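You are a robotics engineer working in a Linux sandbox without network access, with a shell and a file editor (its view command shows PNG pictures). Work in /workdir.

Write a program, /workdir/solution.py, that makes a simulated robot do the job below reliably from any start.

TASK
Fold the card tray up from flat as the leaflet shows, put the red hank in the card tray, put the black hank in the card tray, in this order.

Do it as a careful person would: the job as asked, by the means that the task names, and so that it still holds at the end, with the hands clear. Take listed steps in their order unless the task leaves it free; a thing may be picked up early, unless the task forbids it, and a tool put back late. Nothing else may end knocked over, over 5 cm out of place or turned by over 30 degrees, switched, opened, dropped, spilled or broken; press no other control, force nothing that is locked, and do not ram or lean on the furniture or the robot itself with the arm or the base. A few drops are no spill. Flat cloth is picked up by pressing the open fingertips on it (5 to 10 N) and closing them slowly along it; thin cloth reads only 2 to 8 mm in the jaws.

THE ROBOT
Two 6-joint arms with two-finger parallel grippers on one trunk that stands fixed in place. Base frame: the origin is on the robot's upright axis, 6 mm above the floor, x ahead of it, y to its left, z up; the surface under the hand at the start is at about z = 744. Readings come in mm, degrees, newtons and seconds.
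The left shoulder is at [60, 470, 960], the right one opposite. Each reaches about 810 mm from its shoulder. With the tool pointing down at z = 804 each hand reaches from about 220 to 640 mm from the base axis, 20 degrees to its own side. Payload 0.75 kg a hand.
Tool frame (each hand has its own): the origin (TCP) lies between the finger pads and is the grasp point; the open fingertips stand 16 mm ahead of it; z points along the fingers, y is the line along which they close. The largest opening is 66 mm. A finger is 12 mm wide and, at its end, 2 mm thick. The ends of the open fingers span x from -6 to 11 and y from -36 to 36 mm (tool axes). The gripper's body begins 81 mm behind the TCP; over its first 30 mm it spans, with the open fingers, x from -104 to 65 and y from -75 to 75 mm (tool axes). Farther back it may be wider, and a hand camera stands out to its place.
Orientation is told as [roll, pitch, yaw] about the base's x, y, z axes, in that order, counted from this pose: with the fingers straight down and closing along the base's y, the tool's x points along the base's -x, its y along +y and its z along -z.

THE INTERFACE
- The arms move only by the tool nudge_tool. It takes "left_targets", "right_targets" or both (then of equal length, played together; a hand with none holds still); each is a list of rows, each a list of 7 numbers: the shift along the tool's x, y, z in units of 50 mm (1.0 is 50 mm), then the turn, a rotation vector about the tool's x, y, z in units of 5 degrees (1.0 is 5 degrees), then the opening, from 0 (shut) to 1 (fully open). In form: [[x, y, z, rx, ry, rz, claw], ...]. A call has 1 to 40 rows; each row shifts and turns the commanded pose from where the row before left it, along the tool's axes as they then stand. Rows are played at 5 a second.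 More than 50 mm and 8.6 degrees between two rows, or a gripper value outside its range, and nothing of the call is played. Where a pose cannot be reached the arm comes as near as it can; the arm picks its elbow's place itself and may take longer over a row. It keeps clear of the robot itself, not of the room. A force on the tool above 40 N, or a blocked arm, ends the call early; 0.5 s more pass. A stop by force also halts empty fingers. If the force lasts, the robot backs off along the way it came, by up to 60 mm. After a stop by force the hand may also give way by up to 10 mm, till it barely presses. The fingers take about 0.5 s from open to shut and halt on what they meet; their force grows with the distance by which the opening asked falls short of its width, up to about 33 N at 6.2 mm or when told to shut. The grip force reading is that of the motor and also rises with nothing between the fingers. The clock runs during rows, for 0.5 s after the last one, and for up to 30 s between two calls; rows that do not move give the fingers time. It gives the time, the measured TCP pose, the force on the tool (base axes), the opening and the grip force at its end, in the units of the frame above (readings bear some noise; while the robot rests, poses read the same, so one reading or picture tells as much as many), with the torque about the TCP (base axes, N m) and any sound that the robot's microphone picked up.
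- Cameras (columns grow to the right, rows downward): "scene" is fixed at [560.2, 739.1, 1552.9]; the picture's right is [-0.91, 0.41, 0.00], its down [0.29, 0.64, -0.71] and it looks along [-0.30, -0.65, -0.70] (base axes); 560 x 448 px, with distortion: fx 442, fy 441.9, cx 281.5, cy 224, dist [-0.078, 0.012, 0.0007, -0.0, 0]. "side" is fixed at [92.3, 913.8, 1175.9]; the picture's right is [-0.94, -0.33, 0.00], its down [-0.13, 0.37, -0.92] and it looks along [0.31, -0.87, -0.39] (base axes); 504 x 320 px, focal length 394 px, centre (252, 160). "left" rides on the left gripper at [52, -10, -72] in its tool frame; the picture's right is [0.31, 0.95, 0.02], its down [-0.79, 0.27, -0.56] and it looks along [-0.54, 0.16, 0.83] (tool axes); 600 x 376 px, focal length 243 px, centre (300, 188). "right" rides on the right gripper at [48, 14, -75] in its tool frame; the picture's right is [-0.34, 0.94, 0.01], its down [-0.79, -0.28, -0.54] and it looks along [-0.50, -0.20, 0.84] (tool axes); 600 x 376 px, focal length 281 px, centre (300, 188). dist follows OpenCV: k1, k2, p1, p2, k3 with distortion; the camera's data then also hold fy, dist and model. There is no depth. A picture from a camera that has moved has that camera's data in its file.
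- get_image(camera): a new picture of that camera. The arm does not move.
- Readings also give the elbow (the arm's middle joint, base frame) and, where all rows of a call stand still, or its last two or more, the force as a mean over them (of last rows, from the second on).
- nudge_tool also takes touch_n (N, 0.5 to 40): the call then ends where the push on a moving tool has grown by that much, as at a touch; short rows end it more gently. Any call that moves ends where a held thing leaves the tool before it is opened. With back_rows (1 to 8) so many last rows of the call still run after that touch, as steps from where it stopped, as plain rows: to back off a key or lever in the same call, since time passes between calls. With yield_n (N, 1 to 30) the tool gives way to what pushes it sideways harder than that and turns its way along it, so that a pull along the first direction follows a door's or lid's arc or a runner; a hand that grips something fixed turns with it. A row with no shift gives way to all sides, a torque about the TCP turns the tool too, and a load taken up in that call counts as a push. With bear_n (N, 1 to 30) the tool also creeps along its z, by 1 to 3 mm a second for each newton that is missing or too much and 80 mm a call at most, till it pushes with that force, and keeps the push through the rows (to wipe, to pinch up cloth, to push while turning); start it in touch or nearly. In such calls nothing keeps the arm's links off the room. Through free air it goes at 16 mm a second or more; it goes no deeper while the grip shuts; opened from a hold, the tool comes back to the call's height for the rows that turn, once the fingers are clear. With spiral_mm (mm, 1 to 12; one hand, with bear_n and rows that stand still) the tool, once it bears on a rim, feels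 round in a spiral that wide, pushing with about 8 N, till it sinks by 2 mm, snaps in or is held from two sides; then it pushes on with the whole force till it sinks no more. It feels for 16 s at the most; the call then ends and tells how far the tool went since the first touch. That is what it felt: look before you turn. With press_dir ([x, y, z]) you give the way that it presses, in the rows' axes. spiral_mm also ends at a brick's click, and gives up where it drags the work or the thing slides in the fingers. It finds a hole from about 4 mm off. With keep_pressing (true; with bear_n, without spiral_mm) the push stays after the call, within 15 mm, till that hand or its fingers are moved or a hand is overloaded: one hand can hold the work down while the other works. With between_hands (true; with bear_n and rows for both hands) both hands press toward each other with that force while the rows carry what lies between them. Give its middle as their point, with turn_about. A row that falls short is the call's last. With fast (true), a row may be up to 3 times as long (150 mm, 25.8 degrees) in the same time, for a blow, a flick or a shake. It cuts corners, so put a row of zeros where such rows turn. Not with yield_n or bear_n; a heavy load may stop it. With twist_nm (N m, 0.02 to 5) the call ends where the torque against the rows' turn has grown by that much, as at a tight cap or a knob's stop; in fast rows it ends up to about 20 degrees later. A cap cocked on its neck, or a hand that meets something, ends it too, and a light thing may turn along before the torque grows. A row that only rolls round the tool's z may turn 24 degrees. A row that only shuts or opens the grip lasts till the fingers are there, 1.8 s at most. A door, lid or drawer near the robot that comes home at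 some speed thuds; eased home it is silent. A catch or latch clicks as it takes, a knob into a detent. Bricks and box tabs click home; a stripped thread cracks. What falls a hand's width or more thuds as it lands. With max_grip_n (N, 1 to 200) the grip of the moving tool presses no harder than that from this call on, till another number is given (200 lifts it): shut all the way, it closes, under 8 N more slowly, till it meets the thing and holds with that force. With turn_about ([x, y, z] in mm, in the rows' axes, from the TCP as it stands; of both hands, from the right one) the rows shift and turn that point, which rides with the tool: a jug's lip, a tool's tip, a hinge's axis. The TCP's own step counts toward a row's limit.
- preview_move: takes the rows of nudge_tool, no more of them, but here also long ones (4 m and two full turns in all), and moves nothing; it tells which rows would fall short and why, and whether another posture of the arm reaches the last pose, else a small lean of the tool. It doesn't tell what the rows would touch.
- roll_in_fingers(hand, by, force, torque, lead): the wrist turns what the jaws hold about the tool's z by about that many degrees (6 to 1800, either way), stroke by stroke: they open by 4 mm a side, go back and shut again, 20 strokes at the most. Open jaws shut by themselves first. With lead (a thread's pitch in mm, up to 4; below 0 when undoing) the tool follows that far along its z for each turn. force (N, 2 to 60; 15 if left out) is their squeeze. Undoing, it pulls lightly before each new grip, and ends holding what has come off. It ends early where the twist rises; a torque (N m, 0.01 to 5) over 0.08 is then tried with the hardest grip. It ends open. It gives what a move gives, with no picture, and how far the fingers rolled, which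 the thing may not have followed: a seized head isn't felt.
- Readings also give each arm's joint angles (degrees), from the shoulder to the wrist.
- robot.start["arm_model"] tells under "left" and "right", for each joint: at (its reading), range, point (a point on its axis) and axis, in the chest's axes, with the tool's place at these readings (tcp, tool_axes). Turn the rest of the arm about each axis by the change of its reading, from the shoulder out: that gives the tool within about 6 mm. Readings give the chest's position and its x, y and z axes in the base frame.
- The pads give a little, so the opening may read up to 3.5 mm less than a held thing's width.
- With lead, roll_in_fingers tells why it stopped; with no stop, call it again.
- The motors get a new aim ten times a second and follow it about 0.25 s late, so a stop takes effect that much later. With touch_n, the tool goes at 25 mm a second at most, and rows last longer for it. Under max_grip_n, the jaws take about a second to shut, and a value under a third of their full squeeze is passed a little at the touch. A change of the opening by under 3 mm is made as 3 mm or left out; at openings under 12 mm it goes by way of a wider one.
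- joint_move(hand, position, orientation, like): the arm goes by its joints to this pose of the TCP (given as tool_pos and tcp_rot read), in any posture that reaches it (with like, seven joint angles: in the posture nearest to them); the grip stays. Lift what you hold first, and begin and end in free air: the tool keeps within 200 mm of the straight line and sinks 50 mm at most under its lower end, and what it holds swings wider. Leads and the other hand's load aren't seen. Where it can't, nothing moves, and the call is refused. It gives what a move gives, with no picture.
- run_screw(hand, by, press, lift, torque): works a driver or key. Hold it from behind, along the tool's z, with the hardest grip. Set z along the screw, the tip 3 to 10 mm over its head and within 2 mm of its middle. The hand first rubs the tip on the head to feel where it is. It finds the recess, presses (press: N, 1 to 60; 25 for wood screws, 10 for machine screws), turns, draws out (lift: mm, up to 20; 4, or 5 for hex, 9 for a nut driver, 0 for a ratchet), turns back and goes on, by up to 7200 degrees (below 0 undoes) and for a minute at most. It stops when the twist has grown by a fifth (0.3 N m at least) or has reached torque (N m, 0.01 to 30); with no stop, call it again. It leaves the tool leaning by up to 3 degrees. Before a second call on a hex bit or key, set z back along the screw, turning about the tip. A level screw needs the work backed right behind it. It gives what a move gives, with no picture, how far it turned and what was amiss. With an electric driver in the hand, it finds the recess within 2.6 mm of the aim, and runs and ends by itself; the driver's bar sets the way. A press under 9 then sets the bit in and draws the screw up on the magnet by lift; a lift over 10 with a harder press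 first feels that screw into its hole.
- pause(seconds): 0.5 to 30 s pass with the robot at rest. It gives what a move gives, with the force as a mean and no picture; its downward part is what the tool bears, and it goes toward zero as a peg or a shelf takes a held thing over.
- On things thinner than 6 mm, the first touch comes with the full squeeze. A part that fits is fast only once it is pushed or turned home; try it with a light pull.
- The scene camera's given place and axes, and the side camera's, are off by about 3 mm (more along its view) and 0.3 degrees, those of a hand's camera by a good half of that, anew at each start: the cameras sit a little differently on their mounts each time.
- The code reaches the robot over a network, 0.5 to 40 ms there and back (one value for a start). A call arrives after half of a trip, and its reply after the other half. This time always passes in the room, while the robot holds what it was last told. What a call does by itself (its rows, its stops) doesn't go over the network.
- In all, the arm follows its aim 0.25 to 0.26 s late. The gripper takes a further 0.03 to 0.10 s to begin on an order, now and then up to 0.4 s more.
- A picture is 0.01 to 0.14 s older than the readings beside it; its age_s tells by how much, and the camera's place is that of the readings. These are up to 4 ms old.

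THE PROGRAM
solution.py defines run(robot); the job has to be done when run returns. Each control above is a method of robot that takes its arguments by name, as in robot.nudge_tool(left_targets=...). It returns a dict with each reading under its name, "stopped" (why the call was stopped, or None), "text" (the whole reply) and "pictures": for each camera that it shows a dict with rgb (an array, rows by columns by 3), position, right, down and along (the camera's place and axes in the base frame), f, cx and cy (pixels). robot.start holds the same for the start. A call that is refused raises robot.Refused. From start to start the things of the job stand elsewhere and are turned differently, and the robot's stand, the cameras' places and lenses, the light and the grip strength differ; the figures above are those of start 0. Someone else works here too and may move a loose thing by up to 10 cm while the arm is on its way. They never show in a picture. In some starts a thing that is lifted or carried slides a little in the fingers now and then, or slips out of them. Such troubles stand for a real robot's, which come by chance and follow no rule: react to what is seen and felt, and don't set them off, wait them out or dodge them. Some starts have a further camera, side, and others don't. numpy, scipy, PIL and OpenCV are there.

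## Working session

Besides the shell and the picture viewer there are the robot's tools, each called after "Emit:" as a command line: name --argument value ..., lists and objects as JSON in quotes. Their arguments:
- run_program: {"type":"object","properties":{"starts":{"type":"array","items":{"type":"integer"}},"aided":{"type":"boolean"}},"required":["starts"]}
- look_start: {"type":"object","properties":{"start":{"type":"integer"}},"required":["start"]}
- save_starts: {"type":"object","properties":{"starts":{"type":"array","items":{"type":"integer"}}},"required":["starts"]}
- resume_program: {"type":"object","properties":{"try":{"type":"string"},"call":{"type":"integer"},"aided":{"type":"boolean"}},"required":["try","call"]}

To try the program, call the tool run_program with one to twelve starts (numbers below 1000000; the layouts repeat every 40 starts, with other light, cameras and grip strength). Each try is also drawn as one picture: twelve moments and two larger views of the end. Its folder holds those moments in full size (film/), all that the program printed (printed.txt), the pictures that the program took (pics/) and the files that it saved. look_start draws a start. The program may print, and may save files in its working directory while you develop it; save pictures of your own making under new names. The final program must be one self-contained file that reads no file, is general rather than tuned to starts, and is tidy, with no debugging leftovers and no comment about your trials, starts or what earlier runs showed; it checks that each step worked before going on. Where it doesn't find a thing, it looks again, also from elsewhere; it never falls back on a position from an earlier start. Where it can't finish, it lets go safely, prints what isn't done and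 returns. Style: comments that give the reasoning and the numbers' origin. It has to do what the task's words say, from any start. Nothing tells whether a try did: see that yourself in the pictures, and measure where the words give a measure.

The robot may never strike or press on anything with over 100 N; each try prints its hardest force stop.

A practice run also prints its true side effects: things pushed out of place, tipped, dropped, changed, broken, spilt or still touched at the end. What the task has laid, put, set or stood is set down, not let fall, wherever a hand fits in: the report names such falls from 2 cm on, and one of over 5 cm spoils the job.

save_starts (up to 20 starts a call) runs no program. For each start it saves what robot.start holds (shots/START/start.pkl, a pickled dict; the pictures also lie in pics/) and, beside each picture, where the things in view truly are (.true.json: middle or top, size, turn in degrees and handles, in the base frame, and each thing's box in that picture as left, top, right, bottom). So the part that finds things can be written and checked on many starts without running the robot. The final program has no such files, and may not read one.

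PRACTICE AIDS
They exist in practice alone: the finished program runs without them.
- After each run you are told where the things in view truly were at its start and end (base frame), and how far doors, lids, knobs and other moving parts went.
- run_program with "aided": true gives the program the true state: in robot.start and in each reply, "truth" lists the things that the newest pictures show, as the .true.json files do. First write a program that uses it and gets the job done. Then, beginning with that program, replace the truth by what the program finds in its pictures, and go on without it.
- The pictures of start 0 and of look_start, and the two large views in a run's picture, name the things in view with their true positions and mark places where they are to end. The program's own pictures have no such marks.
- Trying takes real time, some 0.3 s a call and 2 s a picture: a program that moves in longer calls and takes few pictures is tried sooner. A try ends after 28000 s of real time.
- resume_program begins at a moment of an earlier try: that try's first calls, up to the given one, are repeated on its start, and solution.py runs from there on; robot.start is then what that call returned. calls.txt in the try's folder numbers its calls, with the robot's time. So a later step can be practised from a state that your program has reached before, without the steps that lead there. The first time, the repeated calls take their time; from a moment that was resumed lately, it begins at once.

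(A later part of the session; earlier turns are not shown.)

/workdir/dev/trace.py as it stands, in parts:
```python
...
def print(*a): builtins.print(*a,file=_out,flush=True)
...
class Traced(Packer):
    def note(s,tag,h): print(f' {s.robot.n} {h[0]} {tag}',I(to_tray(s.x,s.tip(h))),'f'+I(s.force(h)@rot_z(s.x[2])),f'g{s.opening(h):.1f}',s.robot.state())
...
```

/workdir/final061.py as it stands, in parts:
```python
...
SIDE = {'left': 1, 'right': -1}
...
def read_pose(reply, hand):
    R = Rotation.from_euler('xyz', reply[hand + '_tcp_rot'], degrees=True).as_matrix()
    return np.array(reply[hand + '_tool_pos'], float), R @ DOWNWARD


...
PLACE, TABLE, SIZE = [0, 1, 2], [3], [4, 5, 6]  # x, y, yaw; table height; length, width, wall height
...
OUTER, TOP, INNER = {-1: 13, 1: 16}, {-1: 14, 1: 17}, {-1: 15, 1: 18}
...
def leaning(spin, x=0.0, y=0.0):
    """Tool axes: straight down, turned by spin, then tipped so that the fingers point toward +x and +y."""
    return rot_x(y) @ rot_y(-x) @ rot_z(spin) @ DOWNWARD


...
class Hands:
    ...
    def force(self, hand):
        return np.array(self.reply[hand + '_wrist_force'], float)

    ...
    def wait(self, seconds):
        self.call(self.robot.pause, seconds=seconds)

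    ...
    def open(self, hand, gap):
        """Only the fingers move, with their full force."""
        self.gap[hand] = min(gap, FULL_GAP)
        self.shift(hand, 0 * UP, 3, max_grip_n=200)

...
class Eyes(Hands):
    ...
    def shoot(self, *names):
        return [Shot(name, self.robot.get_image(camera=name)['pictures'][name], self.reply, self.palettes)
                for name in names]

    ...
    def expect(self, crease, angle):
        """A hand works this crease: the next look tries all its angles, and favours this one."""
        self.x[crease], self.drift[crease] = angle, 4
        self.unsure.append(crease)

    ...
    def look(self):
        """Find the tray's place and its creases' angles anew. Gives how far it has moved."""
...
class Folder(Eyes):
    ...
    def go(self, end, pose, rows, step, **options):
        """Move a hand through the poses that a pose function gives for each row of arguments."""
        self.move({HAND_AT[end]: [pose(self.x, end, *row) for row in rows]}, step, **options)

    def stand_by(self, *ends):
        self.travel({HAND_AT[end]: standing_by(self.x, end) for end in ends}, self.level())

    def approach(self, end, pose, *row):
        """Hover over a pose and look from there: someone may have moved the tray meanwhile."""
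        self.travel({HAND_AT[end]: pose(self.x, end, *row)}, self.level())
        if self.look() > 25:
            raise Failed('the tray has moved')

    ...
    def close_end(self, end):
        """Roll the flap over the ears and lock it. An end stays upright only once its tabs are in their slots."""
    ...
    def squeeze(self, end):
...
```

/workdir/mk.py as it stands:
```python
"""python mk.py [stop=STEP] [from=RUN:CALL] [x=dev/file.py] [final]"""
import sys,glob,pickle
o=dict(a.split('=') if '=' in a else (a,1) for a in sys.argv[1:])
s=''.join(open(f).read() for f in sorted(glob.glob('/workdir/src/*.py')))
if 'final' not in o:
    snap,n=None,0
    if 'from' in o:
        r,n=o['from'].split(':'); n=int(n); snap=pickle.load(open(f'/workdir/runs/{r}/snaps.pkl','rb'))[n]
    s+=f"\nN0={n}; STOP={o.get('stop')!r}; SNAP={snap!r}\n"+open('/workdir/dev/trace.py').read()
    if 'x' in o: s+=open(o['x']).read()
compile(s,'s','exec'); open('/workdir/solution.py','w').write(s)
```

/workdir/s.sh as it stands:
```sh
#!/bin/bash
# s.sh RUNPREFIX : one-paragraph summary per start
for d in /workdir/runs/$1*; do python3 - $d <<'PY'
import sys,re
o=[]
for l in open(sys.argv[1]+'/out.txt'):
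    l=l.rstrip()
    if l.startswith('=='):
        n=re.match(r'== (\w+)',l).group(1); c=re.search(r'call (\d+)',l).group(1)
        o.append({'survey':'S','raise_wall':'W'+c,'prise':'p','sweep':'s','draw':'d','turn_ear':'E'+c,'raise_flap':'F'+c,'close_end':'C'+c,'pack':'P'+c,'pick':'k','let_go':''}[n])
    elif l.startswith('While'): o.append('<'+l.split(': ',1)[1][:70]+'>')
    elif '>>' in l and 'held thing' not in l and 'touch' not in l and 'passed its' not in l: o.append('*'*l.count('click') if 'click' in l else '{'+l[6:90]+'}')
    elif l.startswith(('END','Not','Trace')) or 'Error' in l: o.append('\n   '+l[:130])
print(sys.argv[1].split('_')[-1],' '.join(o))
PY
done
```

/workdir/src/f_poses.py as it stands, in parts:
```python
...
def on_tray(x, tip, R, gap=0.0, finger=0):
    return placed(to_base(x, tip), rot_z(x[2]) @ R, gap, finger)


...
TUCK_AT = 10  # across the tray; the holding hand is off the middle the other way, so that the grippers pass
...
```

```bash
cd /workdir && bash s.sh 062; awk '/== close_end\[-1/,/== close_end\[1/' runs/062_start203/out.txt | cut -c1-150 | grep -v "right\[" | head -50; sed -n 1,8p runs/062_start203/out.txt | cut -c1-400; sed -n 470,560p runs/061_start203/calls.txt | awk '{printf "%s:%s:%s ", $1,$2,substr($4,1,3)}'
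```

```text
start203 S W31 p s W101 d p p s E207 d E245 E260 d E298 F313 F336 d C372 ** C447 d ** P516
== close_end[-1] call 372 t=586 real=748
room tuck_needs (-1,) [10]
look 377 [0.98] [441 2 -3] F83 B77 lf85 lb83 rf83 rb84 Lo45 Ro47  TRUE F78 B84 lf81 lb82 rf81 rb81 Lo46 Lt1 Li1 Ro44 Rt1 Ri1 |447,0 y-3
 378 l holdi[-36 31 20] e[-0 2 0] [-36 33 6] f[1 -1 2] g0.0 
 379 l bear [-38 35 1] f[-1 2 21] g0.0 
 380 l bear [-38 35 1] f[-4 2 23] g0.0 
look 385 [0.98] [442 3 -3] F83 B77 lf85 lb83 rf83 rb84 Lo45 Ro49  TRUE F78 B84 lf81 lb82 rf81 rb81 Lo46 Lt1 Li1 Ro44 Rt1 Ri1 |447,0 y-3
look 395 [0.98] [443 4 -3] F82 B77 lf85 lb83 rf83 rb84 Lo45 Ro49  TRUE F78 B84 lf81 lb82 rf81 rb81 Lo46 Lt1 Li1 Ro44 Rt1 Ri1 |447,0 y-3
look 405 [0.97] [442 2 -3] F81 B83 lf85 lb84 rf83 rb84 Lo45 Ro48  TRUE F84 B84 lf82 lb82 rf81 rb81 Lo46 Lt1 Li1 Ro44 Rt1 Ri1 |447,0 y-3
 406 r tucki[49 -49 37 0 38] e[0 -0 0] [10 -237 62] f[0 0 2] g60.5 
 407 r tucki[86 1 37 0] e[1 -1 -0] [11 -131 92] f[-4 -2 1] g60.2 F81 B81 lf89 lb89 Lo86 Lt3 Li2
 408 r tucki[90 20 42 0] e[2 -4 -0] [12 -115 95] f[-2 -3 0] g60.2 lf90 lb90 Lo90 Lt7 Li6
 409 r tucki[90 45 42 0] e[2 1 -1] [13 -92 86] f[-4 -6 3] g60.2 lf105 lb106 Lo92 Lt25 Li13
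 410 r tucki[89 65 41 0] e[3 0 4] [13 -85 78] f[-3 -3 4] g60.2 lf106 Lo93 Lt38
 411 r tucki[85 80 38 1] e[-2 3 2] [9 -80 65] f[2 -0 5] g51.5 lf95 lb95 Lo91 Lt55
 412 r tucki[85 95 34 1] e[-3 3 2] [8 -82 60] f[-2 -2 4] g44.5 F82 B82 lf94 lb94 Lo89 Lt71
 413 r tucki[85 110 28 1] e[-3 5 3] [8 -82 58] f[-3 -2 8] g35.3 F83 B83 lf97 lb97 Lo90 Lt77 Li14
 414 r tucki[86 122 20 1] e[-2 3 3] [8 -87 57] f[-0 3 10] g28.3 F84 B84 lf93 lb94 Lo88 Lt78 Li22
   >> 415 ['stopped in row 2 (right hand): the held thing left the tool; the commanded pose is now the measured one']
 416 r tucki[87 135 14 1] e[-1 4 1] [9 -89 55] f[-5 -4 10] g20.7 F85 B85 lb93 rf82 rb82 Lo90 Lt90 Li20 Ro43
 417 r tucki[88 150 17 1] e[-1 3 3] [9 -89 54] f[-4 -4 12] g18.2 F86 B86 Lt93 Li34
 419 r tucki[89 150 51 1] e[0 0 -9] [11 -83 14] f[-3 -2 2] g34.4 F87 B87 lf90 lb90 rf84 rb84 Lt99 Li55
 420 r squee[20 24] e[-5 1 -5] [5 -87 15] f[7 10 -0] g24.9 rf83 rb83 Lo89 Lt97 Li64 |447,-1 y-3
 421 r squee[22 19] e[-5 0 -4] [5 -90 18] f[-0 3 -6] g19.6 B86 Lt81 Li86 |447,-1 y-4
 422 r squee[24 14] e[-3 2 -1] [7 -91 23] f[1 6 -7] g15.7 F86 Lt75 Li96 |448,-1 y-3
 423 r squee[25 10] e[-2 1 -1] [8 -94 24] f[3 10 -6] g10.9 Lo90 Lt70 Li108 |448,0 y-3
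 424 r squee[25 0] e[-2 1 -1] [8 -94 24] f[1 8 -7] g8.1 Li110
 425 r squee[25 0] e[-2 1 -1] [8 -94 24] f[0 7 -11] g8.1 |448,-1 y-3
 426 r squee[25 0] e[-3 0 -0] [7 -95 25] f[-2 5 -11] g9.0 
 427 r squee[21 0] e[1 1 6] [11 -93 27] f[-7 -1 -5] g9.0 |450,0 y-2 t1
   >> 428 ['heard: click, click']
 428 r squee[17 0] e[3 1 5] [13 -94 23] f[-4 3 9] g9.0 Lt80 Li100 |450,0 y-2
 429 r shift [13 -94 23] f[-4 -4 -6] g9.0 
 430 r shift [14 -93 24] f[-2 -2 -0] g17.9 F87 B87 Li99
 431 r squee[83 24 4] e[3 1 7] [13 -90 89] f[1 0 -2] g23.8 rf84 rb84
look 436 [0.97] [445 3 -2] F81 B85 lf85 lb84 rf83 rb84 Lo44 Ro89 Rt59 Ri50  TRUE F87 B87 lf90 lb90 rf84 rb84 Lo90 Lt80 Li99 Ro43 Rt1 Ri1 |450,0 y-2
 437 l shift [-36 36 4] f[-3 2 2] g0.0 
look 443 [0.94] [445 3 -2] F82 B85 lf85 lb84 rf83 rb84 Lo44 Ro89 Rt89 Ri89  TRUE F87 B87 lf90 lb90 rf84 rb84 Lo90 Lt80 Li99 Ro43 Rt1 Ri1 |450,0 y-2
 444 r seati[5] e[1 1 -0] [11 -92 67] f[1 2 1] g0.0 
 445 r bear [11 -92 65] f[2 2 13] g0.0 Lt83 Li96
 446 r shift [12 -91 70] f[-4 -4 0] g0.0 
== close_end[1] call 447 t=700 real=920
== survey() call 0 t=0 real=0
spot 31 red ('[427 359]', 11) ('[430 360 766]', 12.0, 0)
spot 31 black ('[463 -419]', 110) ('[469 -422 766]', 114.0, 0)
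    [494.3, -16.8, 1.9, 755.5, 196.4, 151.2, 62.6] [0.0, -0.1, 0.2, -0.5, 1.6, 1.4, -0.3, -0.3, 0.2, 2.5, 0.3, 2.0] {'name': 'card tray', 'centre': [500.0, -19.0, 755.0], 'size': [197.0, 154.0, 3.0], 'yaw': 92.0, 'tilt': 0, 'foot_top_z': [754.0, 757.0]}
== raise_wall[-1 1] call 31 t=48 real=32
room wall_needs (-1, -1, -15) [18]
look 36 [0.99] [495 -17 2]   TRUE |500,-19 y2
 37 l holdi[25 47 25] e[-4 -1 -4] [21 46 2] f[-6 4 3] g0.0 
470:725.6:pau 471:727.5:nud 472:730.3:nud 473:734.1:nud 474:736.2:nud 475:737.5:nud 476:739.9:nud 477:741.6:nud 478:743.3:nud 479:745.2:nud 480:747.1:nud 481:749.0:nud 482:750.1:nud 483:751.8:nud 484:753.4:nud 485:755.5:nud 486:758.4:nud 487:761.7:nud 488:763.2:nud 489:764.5:nud 490:767.2:nud 491:770.2:nud 492:770.3:get 493:770.3:get 494:770.3:get 495:770.4:get 496:776.8:nud 497:776.8:get 498:776.8:get 499:776.9:get 500:776.9:get 501:778.9:nud 502:780.2:nud 503:781.4:nud 504:783.9:pau 505:785.2:nud 506:788.0:nud 507:788.0:get 508:788.0:get 509:788.0:get 510:788.1:get 511:789.9:nud 512:791.4:nud 513:792.3:nud 514:794.8:pau 515:795.9:nud 516:801.6:nud 517:801.6:get 518:801.7:get 519:801.7:get 520:801.7:get 521:803.8:nud 522:807.1:nud 523:808.0:nud 524:809.2:nud 525:810.6:nud 526:811.3:nud 527:813.1:nud 528:816.6:pau 529:818.5:nud 530:820.8:nud 531:822.1:nud 532:823.6:nud 533:825.5:nud 534:828.0:nud 535:829.5:nud 536:831.2:nud 537:832.9:nud 538:834.6:nud 539:835.8:nud 540:837.5:nud 541:839.0:nud 542:840.7:nud 543:843.3:nud 544:846.2:nud 545:847.7:nud 546:849.0:nud 547:852.0:nud 548:855.0:nud 549:855.0:get 550:855.0:get 551:855.0:get 552:855.0:get 553:861.4:nud 554:861.4:get 555:861.4:get 556:861.5:get 557:861.5:get 558:863.3:nud 559:864.6:nud 560:865.5:nud 
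```

```bash
cd /workdir && cat > dev/x203.py <<'E'

def experiment(w):
    w.command={h: read_pose(w.reply, h) for h in SIDE}; w.gap={h: float(w.reply[h+'_finger_gap']) for h in SIDE}; w.gap['left']=0.0
    w.x[PLACE]=443,-22,1
    w.x[[OUTER[-1],TOP[-1],INNER[-1]]]=88,89,40
    w.look(); w.note('at','right'); w.note('at','left')
    end=-1
    w.go(end, tucking, [(88, 145, 30, True), (89, 150, w.x[SIZE[2]] - 12, True)], 6)
    w.shoot('right','left','scene')
    w.squeeze(end)
    w.stand_by(end); w.look()
E
python mk.py from=062_start203:372 x=dev/x203.py
```

```text
(no output)
```

Emit:
resume_program --try "061_start203" --call 470 --aided true

```text
start 203: the program ran to its end; ended at 762 s after 29 calls; force stops 0; side effects: lead tray is still touched; picture: runs/063_start203/film.png
truly, at the start (base frame, mm): card tray middle [500.0, -19.0, 755.0], turned 92.0 degrees; red hank middle [430.0, 360.0, 766.0], turned -168.0 degrees; card tray inside top [495.0, -20.0, 757.0], turned 92.0 degrees; black hank middle [469.0, -422.0, 766.0], turned -66.0 degrees; card tray right back ear middle [389.0, 107.0, 755.0], turned to 0.0 degrees (shut 90.0, open 0.0); card tray right inner wall middle [494.0, 179.0, 755.0], turned to 0.0 degrees (shut 90.0, open 0.0); card tray right wall top middle [495.0, 145.0, 755.0], turned to 0.0 degrees (shut 90.0, open 0.0); card tray right outer wall middle [496.0, 111.0, 755.0], turned to 0.0 degrees (shut 90.0, open 0.0); card tray back wall middle [391.0, -23.0, 755.0], turned to 0.0 degrees (shut 90.0, open 0.0); card tray right front ear middle [603.0, 114.0, 755.0], turned to 0.0 degrees (shut 90.0, open 0.0); card tray left back ear middle [396.0, -153.0, 755.0], turned to 0.0 degrees (shut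 90.0, open 0.0); card tray front wall middle [608.0, -16.0, 755.0], turned to 0.0 degrees (shut 90.0, open 0.0); card tray left outer wall middle [503.0, -149.0, 755.0], turned to 0.0 degrees (shut 90.0, open 0.0); card tray left wall top middle [504.0, -184.0, 755.0], turned to 0.0 degrees (shut 90.0, open 0.0); card tray left inner wall middle [505.0, -218.0, 755.0], turned to 0.0 degrees (shut 90.0, open 0.0)
truly, at the end (base frame, mm): card tray middle [445.0, -25.0, 755.0], turned 91.0 degrees; red hank middle [430.0, 360.0, 766.0], turned -168.0 degrees; card tray inside top [441.0, -25.0, 757.0], turned 91.0 degrees; black hank middle [469.0, -422.0, 766.0], turned -66.0 degrees; card tray back wall middle [364.0, -26.0, 786.0], turned to 83.1 degrees (shut 90.0, open 0.0); card tray right back ear middle [397.0, 75.0, 789.0], turned to 81.3 degrees (shut 90.0, open 0.0); card tray right outer wall middle [443.0, 97.0, 777.0], turned to 43.3 degrees (shut 90.0, open 0.0); card tray right front ear middle [491.0, 77.0, 790.0], turned to 81.1 degrees (shut 90.0, open 0.0); card tray right wall top middle [442.0, 122.0, 800.0], turned to 1.1 degrees (shut 90.0, open 0.0); card tray front wall middle [527.0, -23.0, 786.0], turned to 81.3 degrees (shut 90.0, open 0.0); card tray left back ear middle [400.0, -125.0, 789.0], turned to 82.4 degrees (shut 90.0, open 0.0); card tray right inner wall middle [442.0, 146.0, 825.0], turned to 1.2 degrees (shut 90.0, open 0.0); card tray left wall top middle [447.0, -162.0, 808.0], turned to 34.5 degrees (shut 90.0, open 0.0); card tray left inner wall middle [447.0, -134.0, 823.0], turned to 71.2 degrees (shut 90.0, open 0.0); card tray left outer wall middle [447.0, -143.0, 780.0], turned to 52.1 degrees (shut 90.0, open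 0.0); card tray left front ear middle [495.0, -125.0, 790.0], turned to 81.0 degrees (shut 90.0, open 0.0)
truly, parts that move: card tray right back ear turns from 90 (shut) to 0 (open) degrees: 0 at the start, -8.8 to 139.8 on the way, 81.3 at the end; card tray right inner wall turns from 90 (shut) to 0 (open) degrees: 0 at the start, 0 to 6.4 on the way, 1.2 at the end; card tray right wall top turns from 90 (shut) to 0 (open) degrees: 0 at the start, 0 to 7.2 on the way, 1.1 at the end; card tray right outer wall turns from 90 (shut) to 0 (open) degrees: 0 at the start, 0 to 85 on the way, 43.3 at the end; card tray back wall turns from 90 (shut) to 0 (open) degrees: 0 at the start, 0 to 139.1 on the way, 83.1 at the end; card tray right front ear turns from 90 (shut) to 0 (open) degrees: 0 at the start, -3.7 to 138.6 on the way, 81.1 at the end; card tray left back ear turns from 90 (shut) to 0 (open) degrees: 0 at the start, -8.8 to 140.9 on the way, 82.4 at the end; card tray front wall turns from 90 (shut) to 0 (open) degrees: 0 at the start, 0 to 136.5 on the way, 81.3 at the end
```

```bash
cd /workdir && cat runs/063*/out.txt | cut -c1-170
```

```text
look 376 [0.92] [435 -21 -1] F83 B77 lf85 lb83 rf83 rb85 Lo46 Ro88 Rt89 Ri40  TRUE F82 B82 lf92 lb92 rf81 rb81 Lo91 Lt41 Li100 Ro43 Rt1 Ri1 |443,-25 y0
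 376 r at [14 -90 51] f[-6 -4 9] g19.3 
 376 l at [-31 29 1] f[-3 1 24] g0.0 
 377 r tucki[89 150 51 1] e[5 -3 -2] [15 -85 21] f[-2 -2 4] g32.8 lf90 Lo89 Lt46 Li108
   >> 381 ['stopped in row 6 (right hand): the held thing left the tool; the commanded pose is now the measured one']
 382 r squee[20 24] e[1 -1 -2] [12 -89 18] f[-2 -3 1] g23.0 F83 B83 Lt47 Li115
 383 r squee[22 19] e[2 -1 -4] [12 -91 18] f[7 3 -2] g17.1 F84 B84 Lt48 Li121
   >> 384 ['stopped in row 7 (right hand): the held thing left the tool; the commanded pose is now the measured one']
 385 r squee[24 14] e[1 -1 -6] [11 -94 18] f[2 2 -2] g12.6 Lt54 Li120
 386 r squee[25 10] e[-3 -1 -5] [7 -96 20] f[-0 1 -8] g9.0 Lt58 Li121 |442,-26 y0
 387 r squee[25 0] e[-3 -1 -5] [7 -96 20] f[-6 -5 -1] g8.1 Lt59 Li120
 388 r squee[25 0] e[-2 -0 -0] [8 -95 25] f[-5 -5 -11] g8.1 Li121 |443,-26 y0 t1
 389 r squee[25 0] e[1 0 -1] [11 -94 24] f[1 2 -7] g8.7 Lt60 Li120 |445,-25 y1 t1
 390 r squee[21 0] e[1 1 3] [11 -94 24] f[1 3 -7] g8.7 
 391 r squee[17 0] e[1 -0 4] [11 -95 21] f[-4 -3 7] g8.7 Li119 |445,-25 y1
 392 r squee[13 0] e[2 -0 5] [12 -95 18] f[-4 -3 11] g8.7 
 393 r squee[9 0] e[4 -0 0] [14 -95 9] f[-3 -6 8] g9.2 Lt61
 394 r shift [14 -95 9] f[-1 -1 2] g9.0 
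 395 r shift [14 -95 9] f[-1 -1 1] g18.2 Lt57 Li118
 396 r squee[83 24 4] e[-2 -7 -3] [8 -99 79] f[0 0 -2] g24.6 F81 B83 lf81 Lt34 Li71
look 401 [0.9] [438 -24 1] F84 B78 lf85 lb83 rf83 rb85 Lo44 Ro55 Rt89 Ri40  TRUE F81 B83 lf81 lb82 rf81 rb81 Lo52 Lt34 Li71 Ro43 Rt1 Ri1 |445,-25 y1
END call 401 t=762 real=946 F81 B83 lf81 lb82 rf81 rb81 Lo52 Lt34 Li71 Ro43 Rt1 Ri1 |445,-25 y1
```

```bash
cd /workdir && cat > dev/x203.py <<'E'

def crimping(x, end, down, gap, lean=40):
    length, _, height = x[SIZE]
    return on_tray(x, (TUCK_AT, end * length / 2, height - down), leaning(0, 0, -end * lean), gap, end)

def experiment(w):
    w.command={h: read_pose(w.reply, h) for h in SIDE}; w.gap={h: float(w.reply[h+'_finger_gap']) for h in SIDE}; w.gap['left']=0.0
    w.x[PLACE]=438,-23,0.5
    end=-1
    w.go(end, tucking, [(88, 145, 30, True), (89, 150, w.x[SIZE[2]] - 12, True)], 6)
    w.squeeze(end)
    w.stand_by(end)
    for c in (OUTER[end], TOP[end], INNER[end]): w.expect(c,50)
    w.look()
    print('-----')
    self=w
    outer, curl = self.x[OUTER[end]], self.x[TOP[end]] + self.x[INNER[end]]
    curled = curl > 75  # it has been rolled over before, and has sprung open
    most = min(42, self.x[SIZE[2]] - 15)
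    first = most if curled else self.x[SIZE[2]] - 26
    entry = outer, outer - 98 + curl, first, curled, 38
    self.approach(end, tucking, *entry)
    self.go(end, tucking, [entry], 12)
    for crease in (OUTER[end], TOP[end], INNER[end]):
        self.expect(crease, 50)
    self.go(end, tucking, [(a, a - 85 + curl, first, curled) for a in np.linspace(outer + 3, 86, 4)], 10)
    for outer, bent, along in ((90, 20, first + 5), (90, 45, 42), (89, 65, 41), (85, 80, 38), (85, 95, 34),
                               (85, 110, 28), (86, 122, 20), (87, 135, 14)):
        if bent > curl:
            self.go(end, tucking, [(outer, bent, min(along, most), bent > 70)], 6)
    for row in ((10,20),(12,16),(15,15),(18,15),(21,15),(24,15)):
        if self.force('right')[2]<20: self.go(end, crimping, [row], 3)
    self.wait(4)
    self.go(end, tucking, [(88,150,17,True)], 6)
    self.go(end, tucking, [(88, 145, 30, True), (89, 150, self.x[SIZE[2]] - 12, True)], 6)
    w.squeeze(end)
    w.stand_by(end); w.look()
E
python mk.py from=062_start203:372 x=dev/x203.py
```

```text
(no output)
```

Emit:
resume_program --try "061_start203" --call 470 --aided true

```text
start 203: the program ran to its end; ended at 822 s after 62 calls; force stops 0; side effects: lead tray is still touched; picture: runs/064_start203/film.png
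truly, at the start (base frame, mm): card tray middle [500.0, -19.0, 755.0], turned 92.0 degrees; red hank middle [430.0, 360.0, 766.0], turned -168.0 degrees; card tray inside top [495.0, -20.0, 757.0], turned 92.0 degrees; black hank middle [469.0, -422.0, 766.0], turned -66.0 degrees; card tray right back ear middle [389.0, 107.0, 755.0], turned to 0.0 degrees (shut 90.0, open 0.0); card tray right inner wall middle [494.0, 179.0, 755.0], turned to 0.0 degrees (shut 90.0, open 0.0); card tray right wall top middle [495.0, 145.0, 755.0], turned to 0.0 degrees (shut 90.0, open 0.0); card tray right outer wall middle [496.0, 111.0, 755.0], turned to 0.0 degrees (shut 90.0, open 0.0); card tray back wall middle [391.0, -23.0, 755.0], turned to 0.0 degrees (shut 90.0, open 0.0); card tray right front ear middle [603.0, 114.0, 755.0], turned to 0.0 degrees (shut 90.0, open 0.0); card tray left back ear middle [396.0, -153.0, 755.0], turned to 0.0 degrees (shut 90.0, open 0.0); card tray front wall middle [608.0, -16.0, 755.0], turned to 0.0 degrees (shut 90.0, open 0.0); card tray left outer wall middle [503.0, -149.0, 755.0], turned to 0.0 degrees (shut 90.0, open 0.0); card tray left wall top middle [504.0, -184.0, 755.0], turned to 0.0 degrees (shut 90.0, open 0.0); card tray left inner wall middle [505.0, -218.0, 755.0], turned to 0.0 degrees (shut 90.0, open 0.0)
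truly, at the end (base frame, mm): card tray middle [446.0, -25.0, 755.0], turned 91.0 degrees; red hank middle [430.0, 360.0, 766.0], turned -168.0 degrees; card tray inside top [442.0, -25.0, 757.0], turned 91.0 degrees; black hank middle [469.0, -422.0, 766.0], turned -66.0 degrees; card tray right back ear middle [397.0, 74.0, 789.0], turned to 81.3 degrees (shut 90.0, open 0.0); card tray back wall middle [365.0, -27.0, 786.0], turned to 83.1 degrees (shut 90.0, open 0.0); card tray right outer wall middle [444.0, 96.0, 777.0], turned to 43.3 degrees (shut 90.0, open 0.0); card tray right front ear middle [492.0, 77.0, 790.0], turned to 81.0 degrees (shut 90.0, open 0.0); card tray right wall top middle [443.0, 121.0, 800.0], turned to 1.1 degrees (shut 90.0, open 0.0); card tray front wall middle [528.0, -23.0, 786.0], turned to 81.3 degrees (shut 90.0, open 0.0); card tray left back ear middle [402.0, -126.0, 789.0], turned to 82.4 degrees (shut 90.0, open 0.0); card tray right inner wall middle [442.0, 145.0, 825.0], turned to 1.1 degrees (shut 90.0, open 0.0); card tray left wall top middle [450.0, -162.0, 808.0], turned to 34.8 degrees (shut 90.0, open 0.0); card tray left inner wall middle [449.0, -134.0, 822.0], turned to 71.7 degrees (shut 90.0, open 0.0); card tray left outer wall middle [449.0, -143.0, 780.0], turned to 52.1 degrees (shut 90.0, open 0.0); card tray left front ear middle [497.0, -125.0, 790.0], turned to 81.0 degrees (shut 90.0, open 0.0)
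truly, parts that move: card tray right back ear turns from 90 (shut) to 0 (open) degrees: 0 at the start, 0 to 81.4 on the way, 81.3 at the end; card tray right inner wall turns from 90 (shut) to 0 (open) degrees: 0 at the start, 0 to 1.2 on the way, 1.1 at the end; card tray right wall top turns from 90 (shut) to 0 (open) degrees: 0 at the start, 0 to 1.1 on the way, 1.1 at the end; card tray right outer wall turns from 90 (shut) to 0 (open) degrees: 0 at the start, 0 to 43.4 on the way, 43.3 at the end; card tray back wall turns from 90 (shut) to 0 (open) degrees: 0 at the start, 0 to 84 on the way, 83.1 at the end; card tray right front ear turns from 90 (shut) to 0 (open) degrees: 0 at the start, 0 to 81.2 on the way, 81 at the end; card tray left back ear turns from 90 (shut) to 0 (open) degrees: 0 at the start, 0 to 92.2 on the way, 82.4 at the end; card tray front wall turns from 90 (shut) to 0 (open) degrees: 0 at the start, 0 to 84 on the way, 81.3 at the end
```

```bash
cd /workdir && grep -B1 -A100 -e '-----' runs/064*/out.txt | cut -c1-170
```

```text
look 395 [0.93] [438 -22 1] F84 B79 lf85 lb83 rf83 rb85 Lo44 Ro53 Rt53 Ri49  TRUE F81 B83 lf81 lb82 rf81 rb81 Lo52 Lt35 Li72 Ro43 Rt1 Ri1 |445,-25 y1
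-----
look 400 [0.95] [439 -23 1] F83 B80 lf85 lb84 rf83 rb85 Lo44 Ro53 Rt53 Ri50  TRUE F81 B83 lf81 lb82 rf81 rb81 Lo52 Lt35 Li72 Ro43 Rt1 Ri1 |445,-25 y1
 401 r tucki[53 57 42 1 38] e[3 -2 0] [13 -154 60] f[-3 0 2] g53.2 
 402 r tucki[86 103 42 1] e[1 -1 1] [11 -80 56] f[-3 -4 1] g50.1 F82 B81 lf105 lb88 Lo83 Lt34
 403 r tucki[85 110 28 1] e[1 1 -1] [11 -87 53] f[4 3 -1] g34.7 lf88 Lo84 Lt38 Li79
 404 r tucki[86 122 20 1] e[-1 2 1] [9 -89 54] f[5 3 0] g25.5 lf89 lb89 Lo86 Lt39 Li85
 405 r tucki[87 135 14 1] e[-1 2 1] [9 -92 54] f[4 3 1] g21.0 Lo88 Li94
 406 r crimp[10 20] e[-1 -4 -1] [9 -95 58] f[0 -1 0] g19.0 B82 Lo86 Lt36 Li86
   >> 407 ['stopped in row 2 (right hand): the held thing left the tool; the commanded pose is now the measured one']
 408 r crimp[12 16] e[-1 1 1] [9 -91 57] f[-4 -3 5] g15.7 lf92 lb92 Lo91 Li102
 409 r crimp[15 15] e[-1 1 5] [9 -91 57] f[-4 -4 9] g15.7 Lt37
 410 r crimp[18 15] e[0 1 7] [10 -91 56] f[-9 -7 15] g16.2 Lt40 Li100
 411 r crimp[21 15] e[2 2 8] [12 -90 55] f[-10 -8 22] g17.6 Lt43 Li98
 413 r tucki[88 150 17 1] e[3 2 -6] [13 -90 45] f[-1 3 8] g18.2 lf90 lb90 Lo89 Lt48 Li106
 414 r tucki[89 150 51 1] e[-3 -5 -10] [7 -88 13] f[-4 -2 4] g35.0 F83 B83 Lo90 Li112
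 415 r squee[20 24] e[-3 1 -3] [7 -87 17] f[-4 -1 0] g23.8 Lt49 Li115
 416 r squee[22 19] e[-1 1 -1] [9 -89 21] f[3 5 -3] g18.5 Li118
 417 r squee[24 14] e[-1 0 -2] [9 -92 22] f[5 7 -3] g15.1 F84 B84 Lt53 Li121
 418 r squee[25 10] e[-3 1 -1] [7 -94 24] f[4 7 -4] g10.4 Lt57 Li122
 419 r squee[25 0] e[-4 1 1] [6 -94 26] f[-5 0 -3] g8.7 Lt59 Li120 |445,-26 y1
 420 r squee[25 0] e[1 4 3] [11 -91 28] f[-4 1 -5] g8.7 Lt60 |447,-24 y2 t1
 421 r squee[25 0] e[0 2 -0] [10 -92 25] f[3 9 -1] g8.4 |447,-24 y2
 422 r shift [10 -94 25] f[3 8 -2] g12.0 Lt59 |447,-25 y2
 423 r squee[25 0] e[-1 1 -0] [9 -94 25] f[-0 6 -0] g8.1 Lt60 |446,-25 y1
 424 r squee[21 0] e[-1 1 4] [9 -93 25] f[-5 1 5] g8.4 
 425 r squee[17 0] e[-1 2 8] [9 -93 25] f[-11 -2 16] g8.4 
 426 r squee[13 0] e[2 2 7] [13 -93 20] f[-14 -7 24] g8.7 Lt61 Li119
 427 r shift [12 -93 19] f[0 2 8] g8.4 Li118
 428 r shift [12 -94 19] f[-2 2 2] g18.5 Lt57 Li117
 429 r squee[83 24 4] e[2 -8 -0] [12 -100 82] f[0 0 -3] g24.9 F81 B83 lf81 lb82 Lo52 Lt35 Li72
look 434 [0.9] [441 -22 1] F83 B80 lf85 lb84 rf82 rb85 Lo44 Ro54 Rt50 Ri50  TRUE F81 B83 lf81 lb82 rf81 rb81 Lo52 Lt35 Li72 Ro43 Rt1 Ri1 |446,-25 y1
END call 434 t=822 real=186 F81 B83 lf81 lb82 rf81 rb81 Lo52 Lt35 Li72 Ro43 Rt1 Ri1 |446,-25 y1
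```

```bash
cd /workdir && python - <<'E'
s=open('dev/x203.py').read()
s=s.replace("lean=40","lean=55").replace("end * length / 2, height - down","end * (length / 2 - 2), height - down")
s=s.replace("""(85, 110, 28), (86, 122, 20), (87, 135, 14)):""","""):""")
s=s.replace("((10,20),(12,16),(15,15),(18,15),(21,15),(24,15))","((14,45,30),(12,25),(15,24),(18,24),(21,24),(24,24),(27,24),(30,24),(33,24))")
s=s.replace("self.go(end, tucking, [(88,150,17,True)], 6)","self.go(end, tucking, [(87,135,14,True)], 6); self.go(end, tucking, [(88,150,17,True)], 6)")
open('dev/x203.py','w').write(s)
E
python mk.py from=062_start203:372 x=dev/x203.py
```

```text
(no output)
```

Emit:
resume_program --try "061_start203" --call 470 --aided true

```text
start 203: the program ran to its end; ended at 824 s after 64 calls; force stops 0; side effects: lead tray is still touched; picture: runs/065_start203/film.png
truly, at the start (base frame, mm): card tray middle [500.0, -19.0, 755.0], turned 92.0 degrees; red hank middle [430.0, 360.0, 766.0], turned -168.0 degrees; card tray inside top [495.0, -20.0, 757.0], turned 92.0 degrees; black hank middle [469.0, -422.0, 766.0], turned -66.0 degrees; card tray right back ear middle [389.0, 107.0, 755.0], turned to 0.0 degrees (shut 90.0, open 0.0); card tray right inner wall middle [494.0, 179.0, 755.0], turned to 0.0 degrees (shut 90.0, open 0.0); card tray right wall top middle [495.0, 145.0, 755.0], turned to 0.0 degrees (shut 90.0, open 0.0); card tray right outer wall middle [496.0, 111.0, 755.0], turned to 0.0 degrees (shut 90.0, open 0.0); card tray back wall middle [391.0, -23.0, 755.0], turned to 0.0 degrees (shut 90.0, open 0.0); card tray right front ear middle [603.0, 114.0, 755.0], turned to 0.0 degrees (shut 90.0, open 0.0);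 card tray left back ear middle [396.0, -153.0, 755.0], turned to 0.0 degrees (shut 90.0, open 0.0); card tray front wall middle [608.0, -16.0, 755.0], turned to 0.0 degrees (shut 90.0, open 0.0); card tray left outer wall middle [503.0, -149.0, 755.0], turned to 0.0 degrees (shut 90.0, open 0.0); card tray left wall top middle [504.0, -184.0, 755.0], turned to 0.0 degrees (shut 90.0, open 0.0); card tray left inner wall middle [505.0, -218.0, 755.0], turned to 0.0 degrees (shut 90.0, open 0.0)
truly, at the end (base frame, mm): card tray middle [444.0, -26.0, 755.0], turned 90.0 degrees; red hank middle [430.0, 360.0, 766.0], turned -168.0 degrees; card tray inside top [440.0, -26.0, 757.0], turned 90.0 degrees; black hank middle [469.0, -422.0, 766.0], turned -66.0 degrees; card tray right back ear middle [397.0, 75.0, 789.0], turned to 81.3 degrees (shut 90.0, open 0.0); card tray back wall middle [363.0, -26.0, 786.0], turned to 83.1 degrees (shut 90.0, open 0.0); card tray right outer wall middle [443.0, 96.0, 777.0], turned to 43.3 degrees (shut 90.0, open 0.0); card tray right front ear middle [491.0, 75.0, 790.0], turned to 81.1 degrees (shut 90.0, open 0.0); card tray right wall top middle [443.0, 121.0, 800.0], turned to 1.1 degrees (shut 90.0, open 0.0); card tray front wall middle [526.0, -25.0, 786.0], turned to 81.3 degrees (shut 90.0, open 0.0); card tray left back ear middle [398.0, -126.0, 789.0], turned to 82.4 degrees (shut 90.0, open 0.0); card tray right inner wall middle [443.0, 145.0, 825.0], turned to 1.1 degrees (shut 90.0, open 0.0); card tray left wall top middle [445.0, -163.0, 808.0], turned to 35.0 degrees (shut 90.0, open 0.0); card tray left inner wall middle [445.0, -134.0, 822.0], turned to 72.1 degrees (shut 90.0, open 0.0); card tray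 left outer wall middle [445.0, -144.0, 780.0], turned to 52.1 degrees (shut 90.0, open 0.0); card tray left front ear middle [493.0, -126.0, 790.0], turned to 81.0 degrees (shut 90.0, open 0.0)
truly, parts that move: card tray right back ear turns from 90 (shut) to 0 (open) degrees: 0 at the start, 0 to 81.4 on the way, 81.3 at the end; card tray right inner wall turns from 90 (shut) to 0 (open) degrees: 0 at the start, 0 to 1.2 on the way, 1.1 at the end; card tray right wall top turns from 90 (shut) to 0 (open) degrees: 0 at the start, 0 to 1.1 on the way, 1.1 at the end; card tray right outer wall turns from 90 (shut) to 0 (open) degrees: 0 at the start, 0 to 43.4 on the way, 43.3 at the end; card tray back wall turns from 90 (shut) to 0 (open) degrees: 0 at the start, 0 to 84.1 on the way, 83.1 at the end; card tray right front ear turns from 90 (shut) to 0 (open) degrees: 0 at the start, 0 to 81.2 on the way, 81.1 at the end; card tray left back ear turns from 90 (shut) to 0 (open) degrees: 0 at the start, 0 to 97.2 on the way, 82.4 at the end; card tray front wall turns from 90 (shut) to 0 (open) degrees: 0 at the start, 0 to 84 on the way, 81.3 at the end
```

```bash
cd /workdir && grep -A100 -e '-----' runs/065*/out.txt | cut -c1-170
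```

```text
-----
look 399 [0.93] [438 -24 0] F83 B80 lf85 lb84 rf83 rb85 Lo44 Ro54 Rt53 Ri50  TRUE F81 B83 lf81 lb82 rf81 rb81 Lo52 Lt35 Li72 Ro43 Rt1 Ri1 |444,-26 y0
 400 r tucki[53 57 42 1 38] e[2 1 -1] [12 -152 60] f[-2 -2 2] g53.2 
 401 r tucki[86 103 42 1] e[3 -2 2] [13 -82 56] f[-4 -4 2] g50.1 F82 B81 lf104 lb88 Lo81 Lt34
 402 r crimp[14 45 30] e[2 -6 -7] [12 -83 53] f[5 1 -1] g44.5 F81 lf88 Lo84 Lt35
 403 r crimp[12 25] e[-0 -1 2] [10 -90 62] f[2 -3 1] g25.2 lf94 lb94 Lo91 Lt34
 404 r crimp[15 24] e[1 -1 0] [12 -90 58] f[-3 -6 1] g25.2 
 405 r crimp[18 24] e[2 -1 2] [13 -90 56] f[-3 -5 3] g25.2 Lt36
 406 r crimp[21 24] e[3 -0 3] [13 -89 55] f[-3 -6 6] g25.5 lf98 lb97 Lt38 Li76
 407 r crimp[24 24] e[3 -0 6] [14 -89 55] f[-7 -13 15] g25.5 
 408 r crimp[27 24] e[4 -1 7] [15 -90 53] f[-6 -10 19] g26.6 lf97 lb96 Lt36 Li81
 409 r crimp[30 24] e[5 -0 8] [15 -89 51] f[-6 -13 24] g27.4 F82 lf96 lb95 Lt38 Li85
   >> 411 ['stopped in row 6 (right hand): the held thing left the tool; the commanded pose is now the measured one']
 412 r tucki[87 135 14 1] e[-3 3 -6] [7 -90 48] f[4 4 -2] g19.6 B82 lf89 lb89 Lo89 Lt46 Li101 |444,-25 y0
 413 r tucki[88 150 17 1] e[-3 1 0] [7 -91 50] f[-3 0 3] g19.0 
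 414 r tucki[89 150 51 1] e[3 -3 -2] [13 -85 21] f[-3 -2 3] g34.4 lf90 lb90 Lt47 Li108
   >> 415 ['stopped in row 4 (right hand): the held thing left the tool; the commanded pose is now the measured one']
 416 r squee[20 24] e[1 1 4] [11 -87 24] f[-4 -4 -2] g23.0 F83 B83 Lo90 Lt50 Li112 |444,-26 y0
 417 r squee[22 19] e[2 2 1] [12 -88 23] f[4 3 0] g19.3 Lt51 Li115 |444,-25 y0
 418 r squee[24 14] e[2 2 -2] [12 -91 22] f[6 6 -2] g14.0 F84 B84 Lt52 Li120
 419 r squee[25 10] e[-4 1 0] [6 -94 25] f[6 8 -2] g10.9 Lt58 Li121 |444,-26 y0
 420 r squee[25 0] e[-4 1 0] [6 -93 25] f[-6 -4 1] g8.1 Lt59
 421 r squee[25 0] e[-4 2 0] [6 -93 25] f[-9 -4 -0] g8.1 Li120
 422 r squee[25 0] e[-3 2 -0] [7 -93 25] f[-7 -2 3] g8.1 
 423 r shift [11 -93 25] f[-1 3 0] g12.6 Lt58 Li119
 424 r squee[25 0] e[1 1 0] [11 -93 25] f[7 9 0] g8.4 Lt59 Li120
 425 r squee[21 0] e[1 1 4] [11 -93 25] f[-0 4 6] g8.4 Lt60
 426 r squee[17 0] e[1 1 8] [12 -93 25] f[-6 -2 17] g8.4 Li119
 427 r squee[13 0] e[4 1 5] [14 -93 18] f[-9 -5 20] g8.7 Lt61
 428 r squee[9 0] e[5 1 7] [15 -93 16] f[-4 -0 20] g8.7 Li118
 429 r shift [15 -93 16] f[-3 -1 1] g8.4 
 430 r shift [14 -93 15] f[-4 -2 1] g18.5 Lt57 Li116
 431 r squee[83 24 4] e[-1 -3 -4] [9 -95 78] f[-1 1 -2] g25.2 F81 B83 lf81 lb82 Lo52 Lt35 Li72
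look 436 [0.92] [438 -23 0] F83 B79 lf85 lb84 rf82 rb85 Lo44 Ro54 Rt53 Ri49  TRUE F81 B83 lf81 lb82 rf81 rb81 Lo52 Lt35 Li72 Ro43 Rt1 Ri1 |444,-26 y0
END call 436 t=824 real=196 F81 B83 lf81 lb82 rf81 rb81 Lo52 Lt35 Li72 Ro43 Rt1 Ri1 |444,-26 y0
```

```bash
cd /workdir && cat > dev/x203.py <<'E'

def experiment(w):
    w.command={h: read_pose(w.reply, h) for h in SIDE}; w.gap={h: float(w.reply[h+'_finger_gap']) for h in SIDE}; w.gap['left']=0.0
    w.x[PLACE]=438,-23,0.5
    end=-1
    w.go(end, tucking, [(88, 145, 30, True), (89, 150, w.x[SIZE[2]] - 12, True)], 6)
    w.squeeze(end)
    w.stand_by(end)
    for c in (OUTER[end], TOP[end], INNER[end]): w.expect(c,50)
    w.look()
    print('-----')
    w.close_end(1)
    w.close_end(-1)
E
python mk.py from=062_start203:372 x=dev/x203.py
```

```text
(no output)
```

Emit:
resume_program --try "061_start203" --call 470 --aided true

```text
start 203: the program ran to its end; ended at 990 s after 176 calls; force stops 1, the hardest at 40 N; side effects: lead tray is still touched; lead tray left side is still touched; lead tray left inner is still touched; lead tray right inner is still touched; picture: runs/066_start203/film.png
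truly, at the start (base frame, mm): card tray middle [500.0, -19.0, 755.0], turned 92.0 degrees; red hank middle [430.0, 360.0, 766.0], turned -168.0 degrees; card tray inside top [495.0, -20.0, 757.0], turned 92.0 degrees; black hank middle [469.0, -422.0, 766.0], turned -66.0 degrees; card tray right back ear middle [389.0, 107.0, 755.0], turned to 0.0 degrees (shut 90.0, open 0.0); card tray right inner wall middle [494.0, 179.0, 755.0], turned to 0.0 degrees (shut 90.0, open 0.0); card tray right wall top middle [495.0, 145.0, 755.0], turned to 0.0 degrees (shut 90.0, open 0.0); card tray right outer wall middle [496.0, 111.0, 755.0], turned to 0.0 degrees (shut 90.0, open 0.0); card tray back wall middle [391.0, -23.0, 755.0], turned to 0.0 degrees (shut 90.0, open 0.0); card tray right front ear middle [603.0, 114.0, 755.0], turned to 0.0 degrees (shut 90.0, open 0.0); card tray left back ear middle [396.0, -153.0, 755.0], turned to 0.0 degrees (shut 90.0, open 0.0); card tray front wall middle [608.0, -16.0, 755.0], turned to 0.0 degrees (shut 90.0, open 0.0); card tray left outer wall middle [503.0, -149.0, 755.0], turned to 0.0 degrees (shut 90.0, open 0.0); card tray left wall top middle [504.0, -184.0, 755.0], turned to 0.0 degrees (shut 90.0, open 0.0); card tray left inner wall middle [505.0, -218.0, 755.0], turned to 0.0 degrees (shut 90.0, open 0.0)
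truly, at the end (base frame, mm): card tray middle [456.0, -2.0, 755.0], turned 89.0 degrees; red hank middle [430.0, 360.0, 766.0], turned -168.0 degrees; card tray inside top [451.0, -2.0, 757.0], turned 89.0 degrees; black hank middle [469.0, -422.0, 766.0], turned -66.0 degrees; card tray left inner wall middle [454.0, -94.0, 790.0], turned to 119.1 degrees (shut 90.0, open 0.0); card tray left outer wall middle [454.0, -101.0, 787.0], turned to 90.4 degrees (shut 90.0, open 0.0); card tray left wall top middle [454.0, -97.0, 820.0], turned to 60.5 degrees (shut 90.0, open 0.0); card tray left front ear middle [500.0, -98.0, 789.0], turned to 90.0 degrees (shut 90.0, open 0.0); card tray left back ear middle [408.0, -96.0, 789.0], turned to 90.0 degrees (shut 90.0, open 0.0); card tray right back ear middle [412.0, 99.0, 788.0], turned to 81.2 degrees (shut 90.0, open 0.0); card tray back wall middle [375.0, 0.0, 787.0], turned to 84.0 degrees (shut 90.0, open 0.0); card tray right outer wall middle [459.0, 121.0, 774.0], turned to 38.2 degrees (shut 90.0, open 0.0); card tray right inner wall middle [459.0, 120.0, 814.0], turned to 79.4 degrees (shut 90.0, open 0.0); card tray right front ear middle [504.0, 98.0, 788.0], turned to 81.0 degrees (shut 90.0, open 0.0); card tray right wall top middle [459.0, 147.0, 797.0], turned to 35.7 degrees (shut 90.0, open 0.0); card tray front wall middle [536.0, -4.0, 787.0], turned to 84.0 degrees (shut 90.0, open 0.0)
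truly, parts that move: card tray right back ear turns from 90 (shut) to 0 (open) degrees: 0 at the start, 0 to 106.9 on the way, 81.2 at the end; card tray right inner wall turns from 90 (shut) to 0 (open) degrees: 0 at the start, 0 to 121.8 on the way, 79.4 at the end; card tray right wall top turns from 90 (shut) to 0 (open) degrees: 0 at the start, 0 to 60.9 on the way, 35.7 at the end; card tray right outer wall turns from 90 (shut) to 0 (open) degrees: 0 at the start, 0 to 93 on the way, 38.2 at the end; card tray back wall turns from 90 (shut) to 0 (open) degrees: 0 at the start, 0 to 88.7 on the way, 84 at the end; card tray right front ear turns from 90 (shut) to 0 (open) degrees: 0 at the start, 0 to 104.9 on the way, 81 at the end; card tray left back ear turns from 90 (shut) to 0 (open) degrees: 0 at the start, 0 to 95.1 on the way, 90 at the end; card tray front wall turns from 90 (shut) to 0 (open) degrees: 0 at the start, 0 to 91.1 on the way, 84 at the end
```

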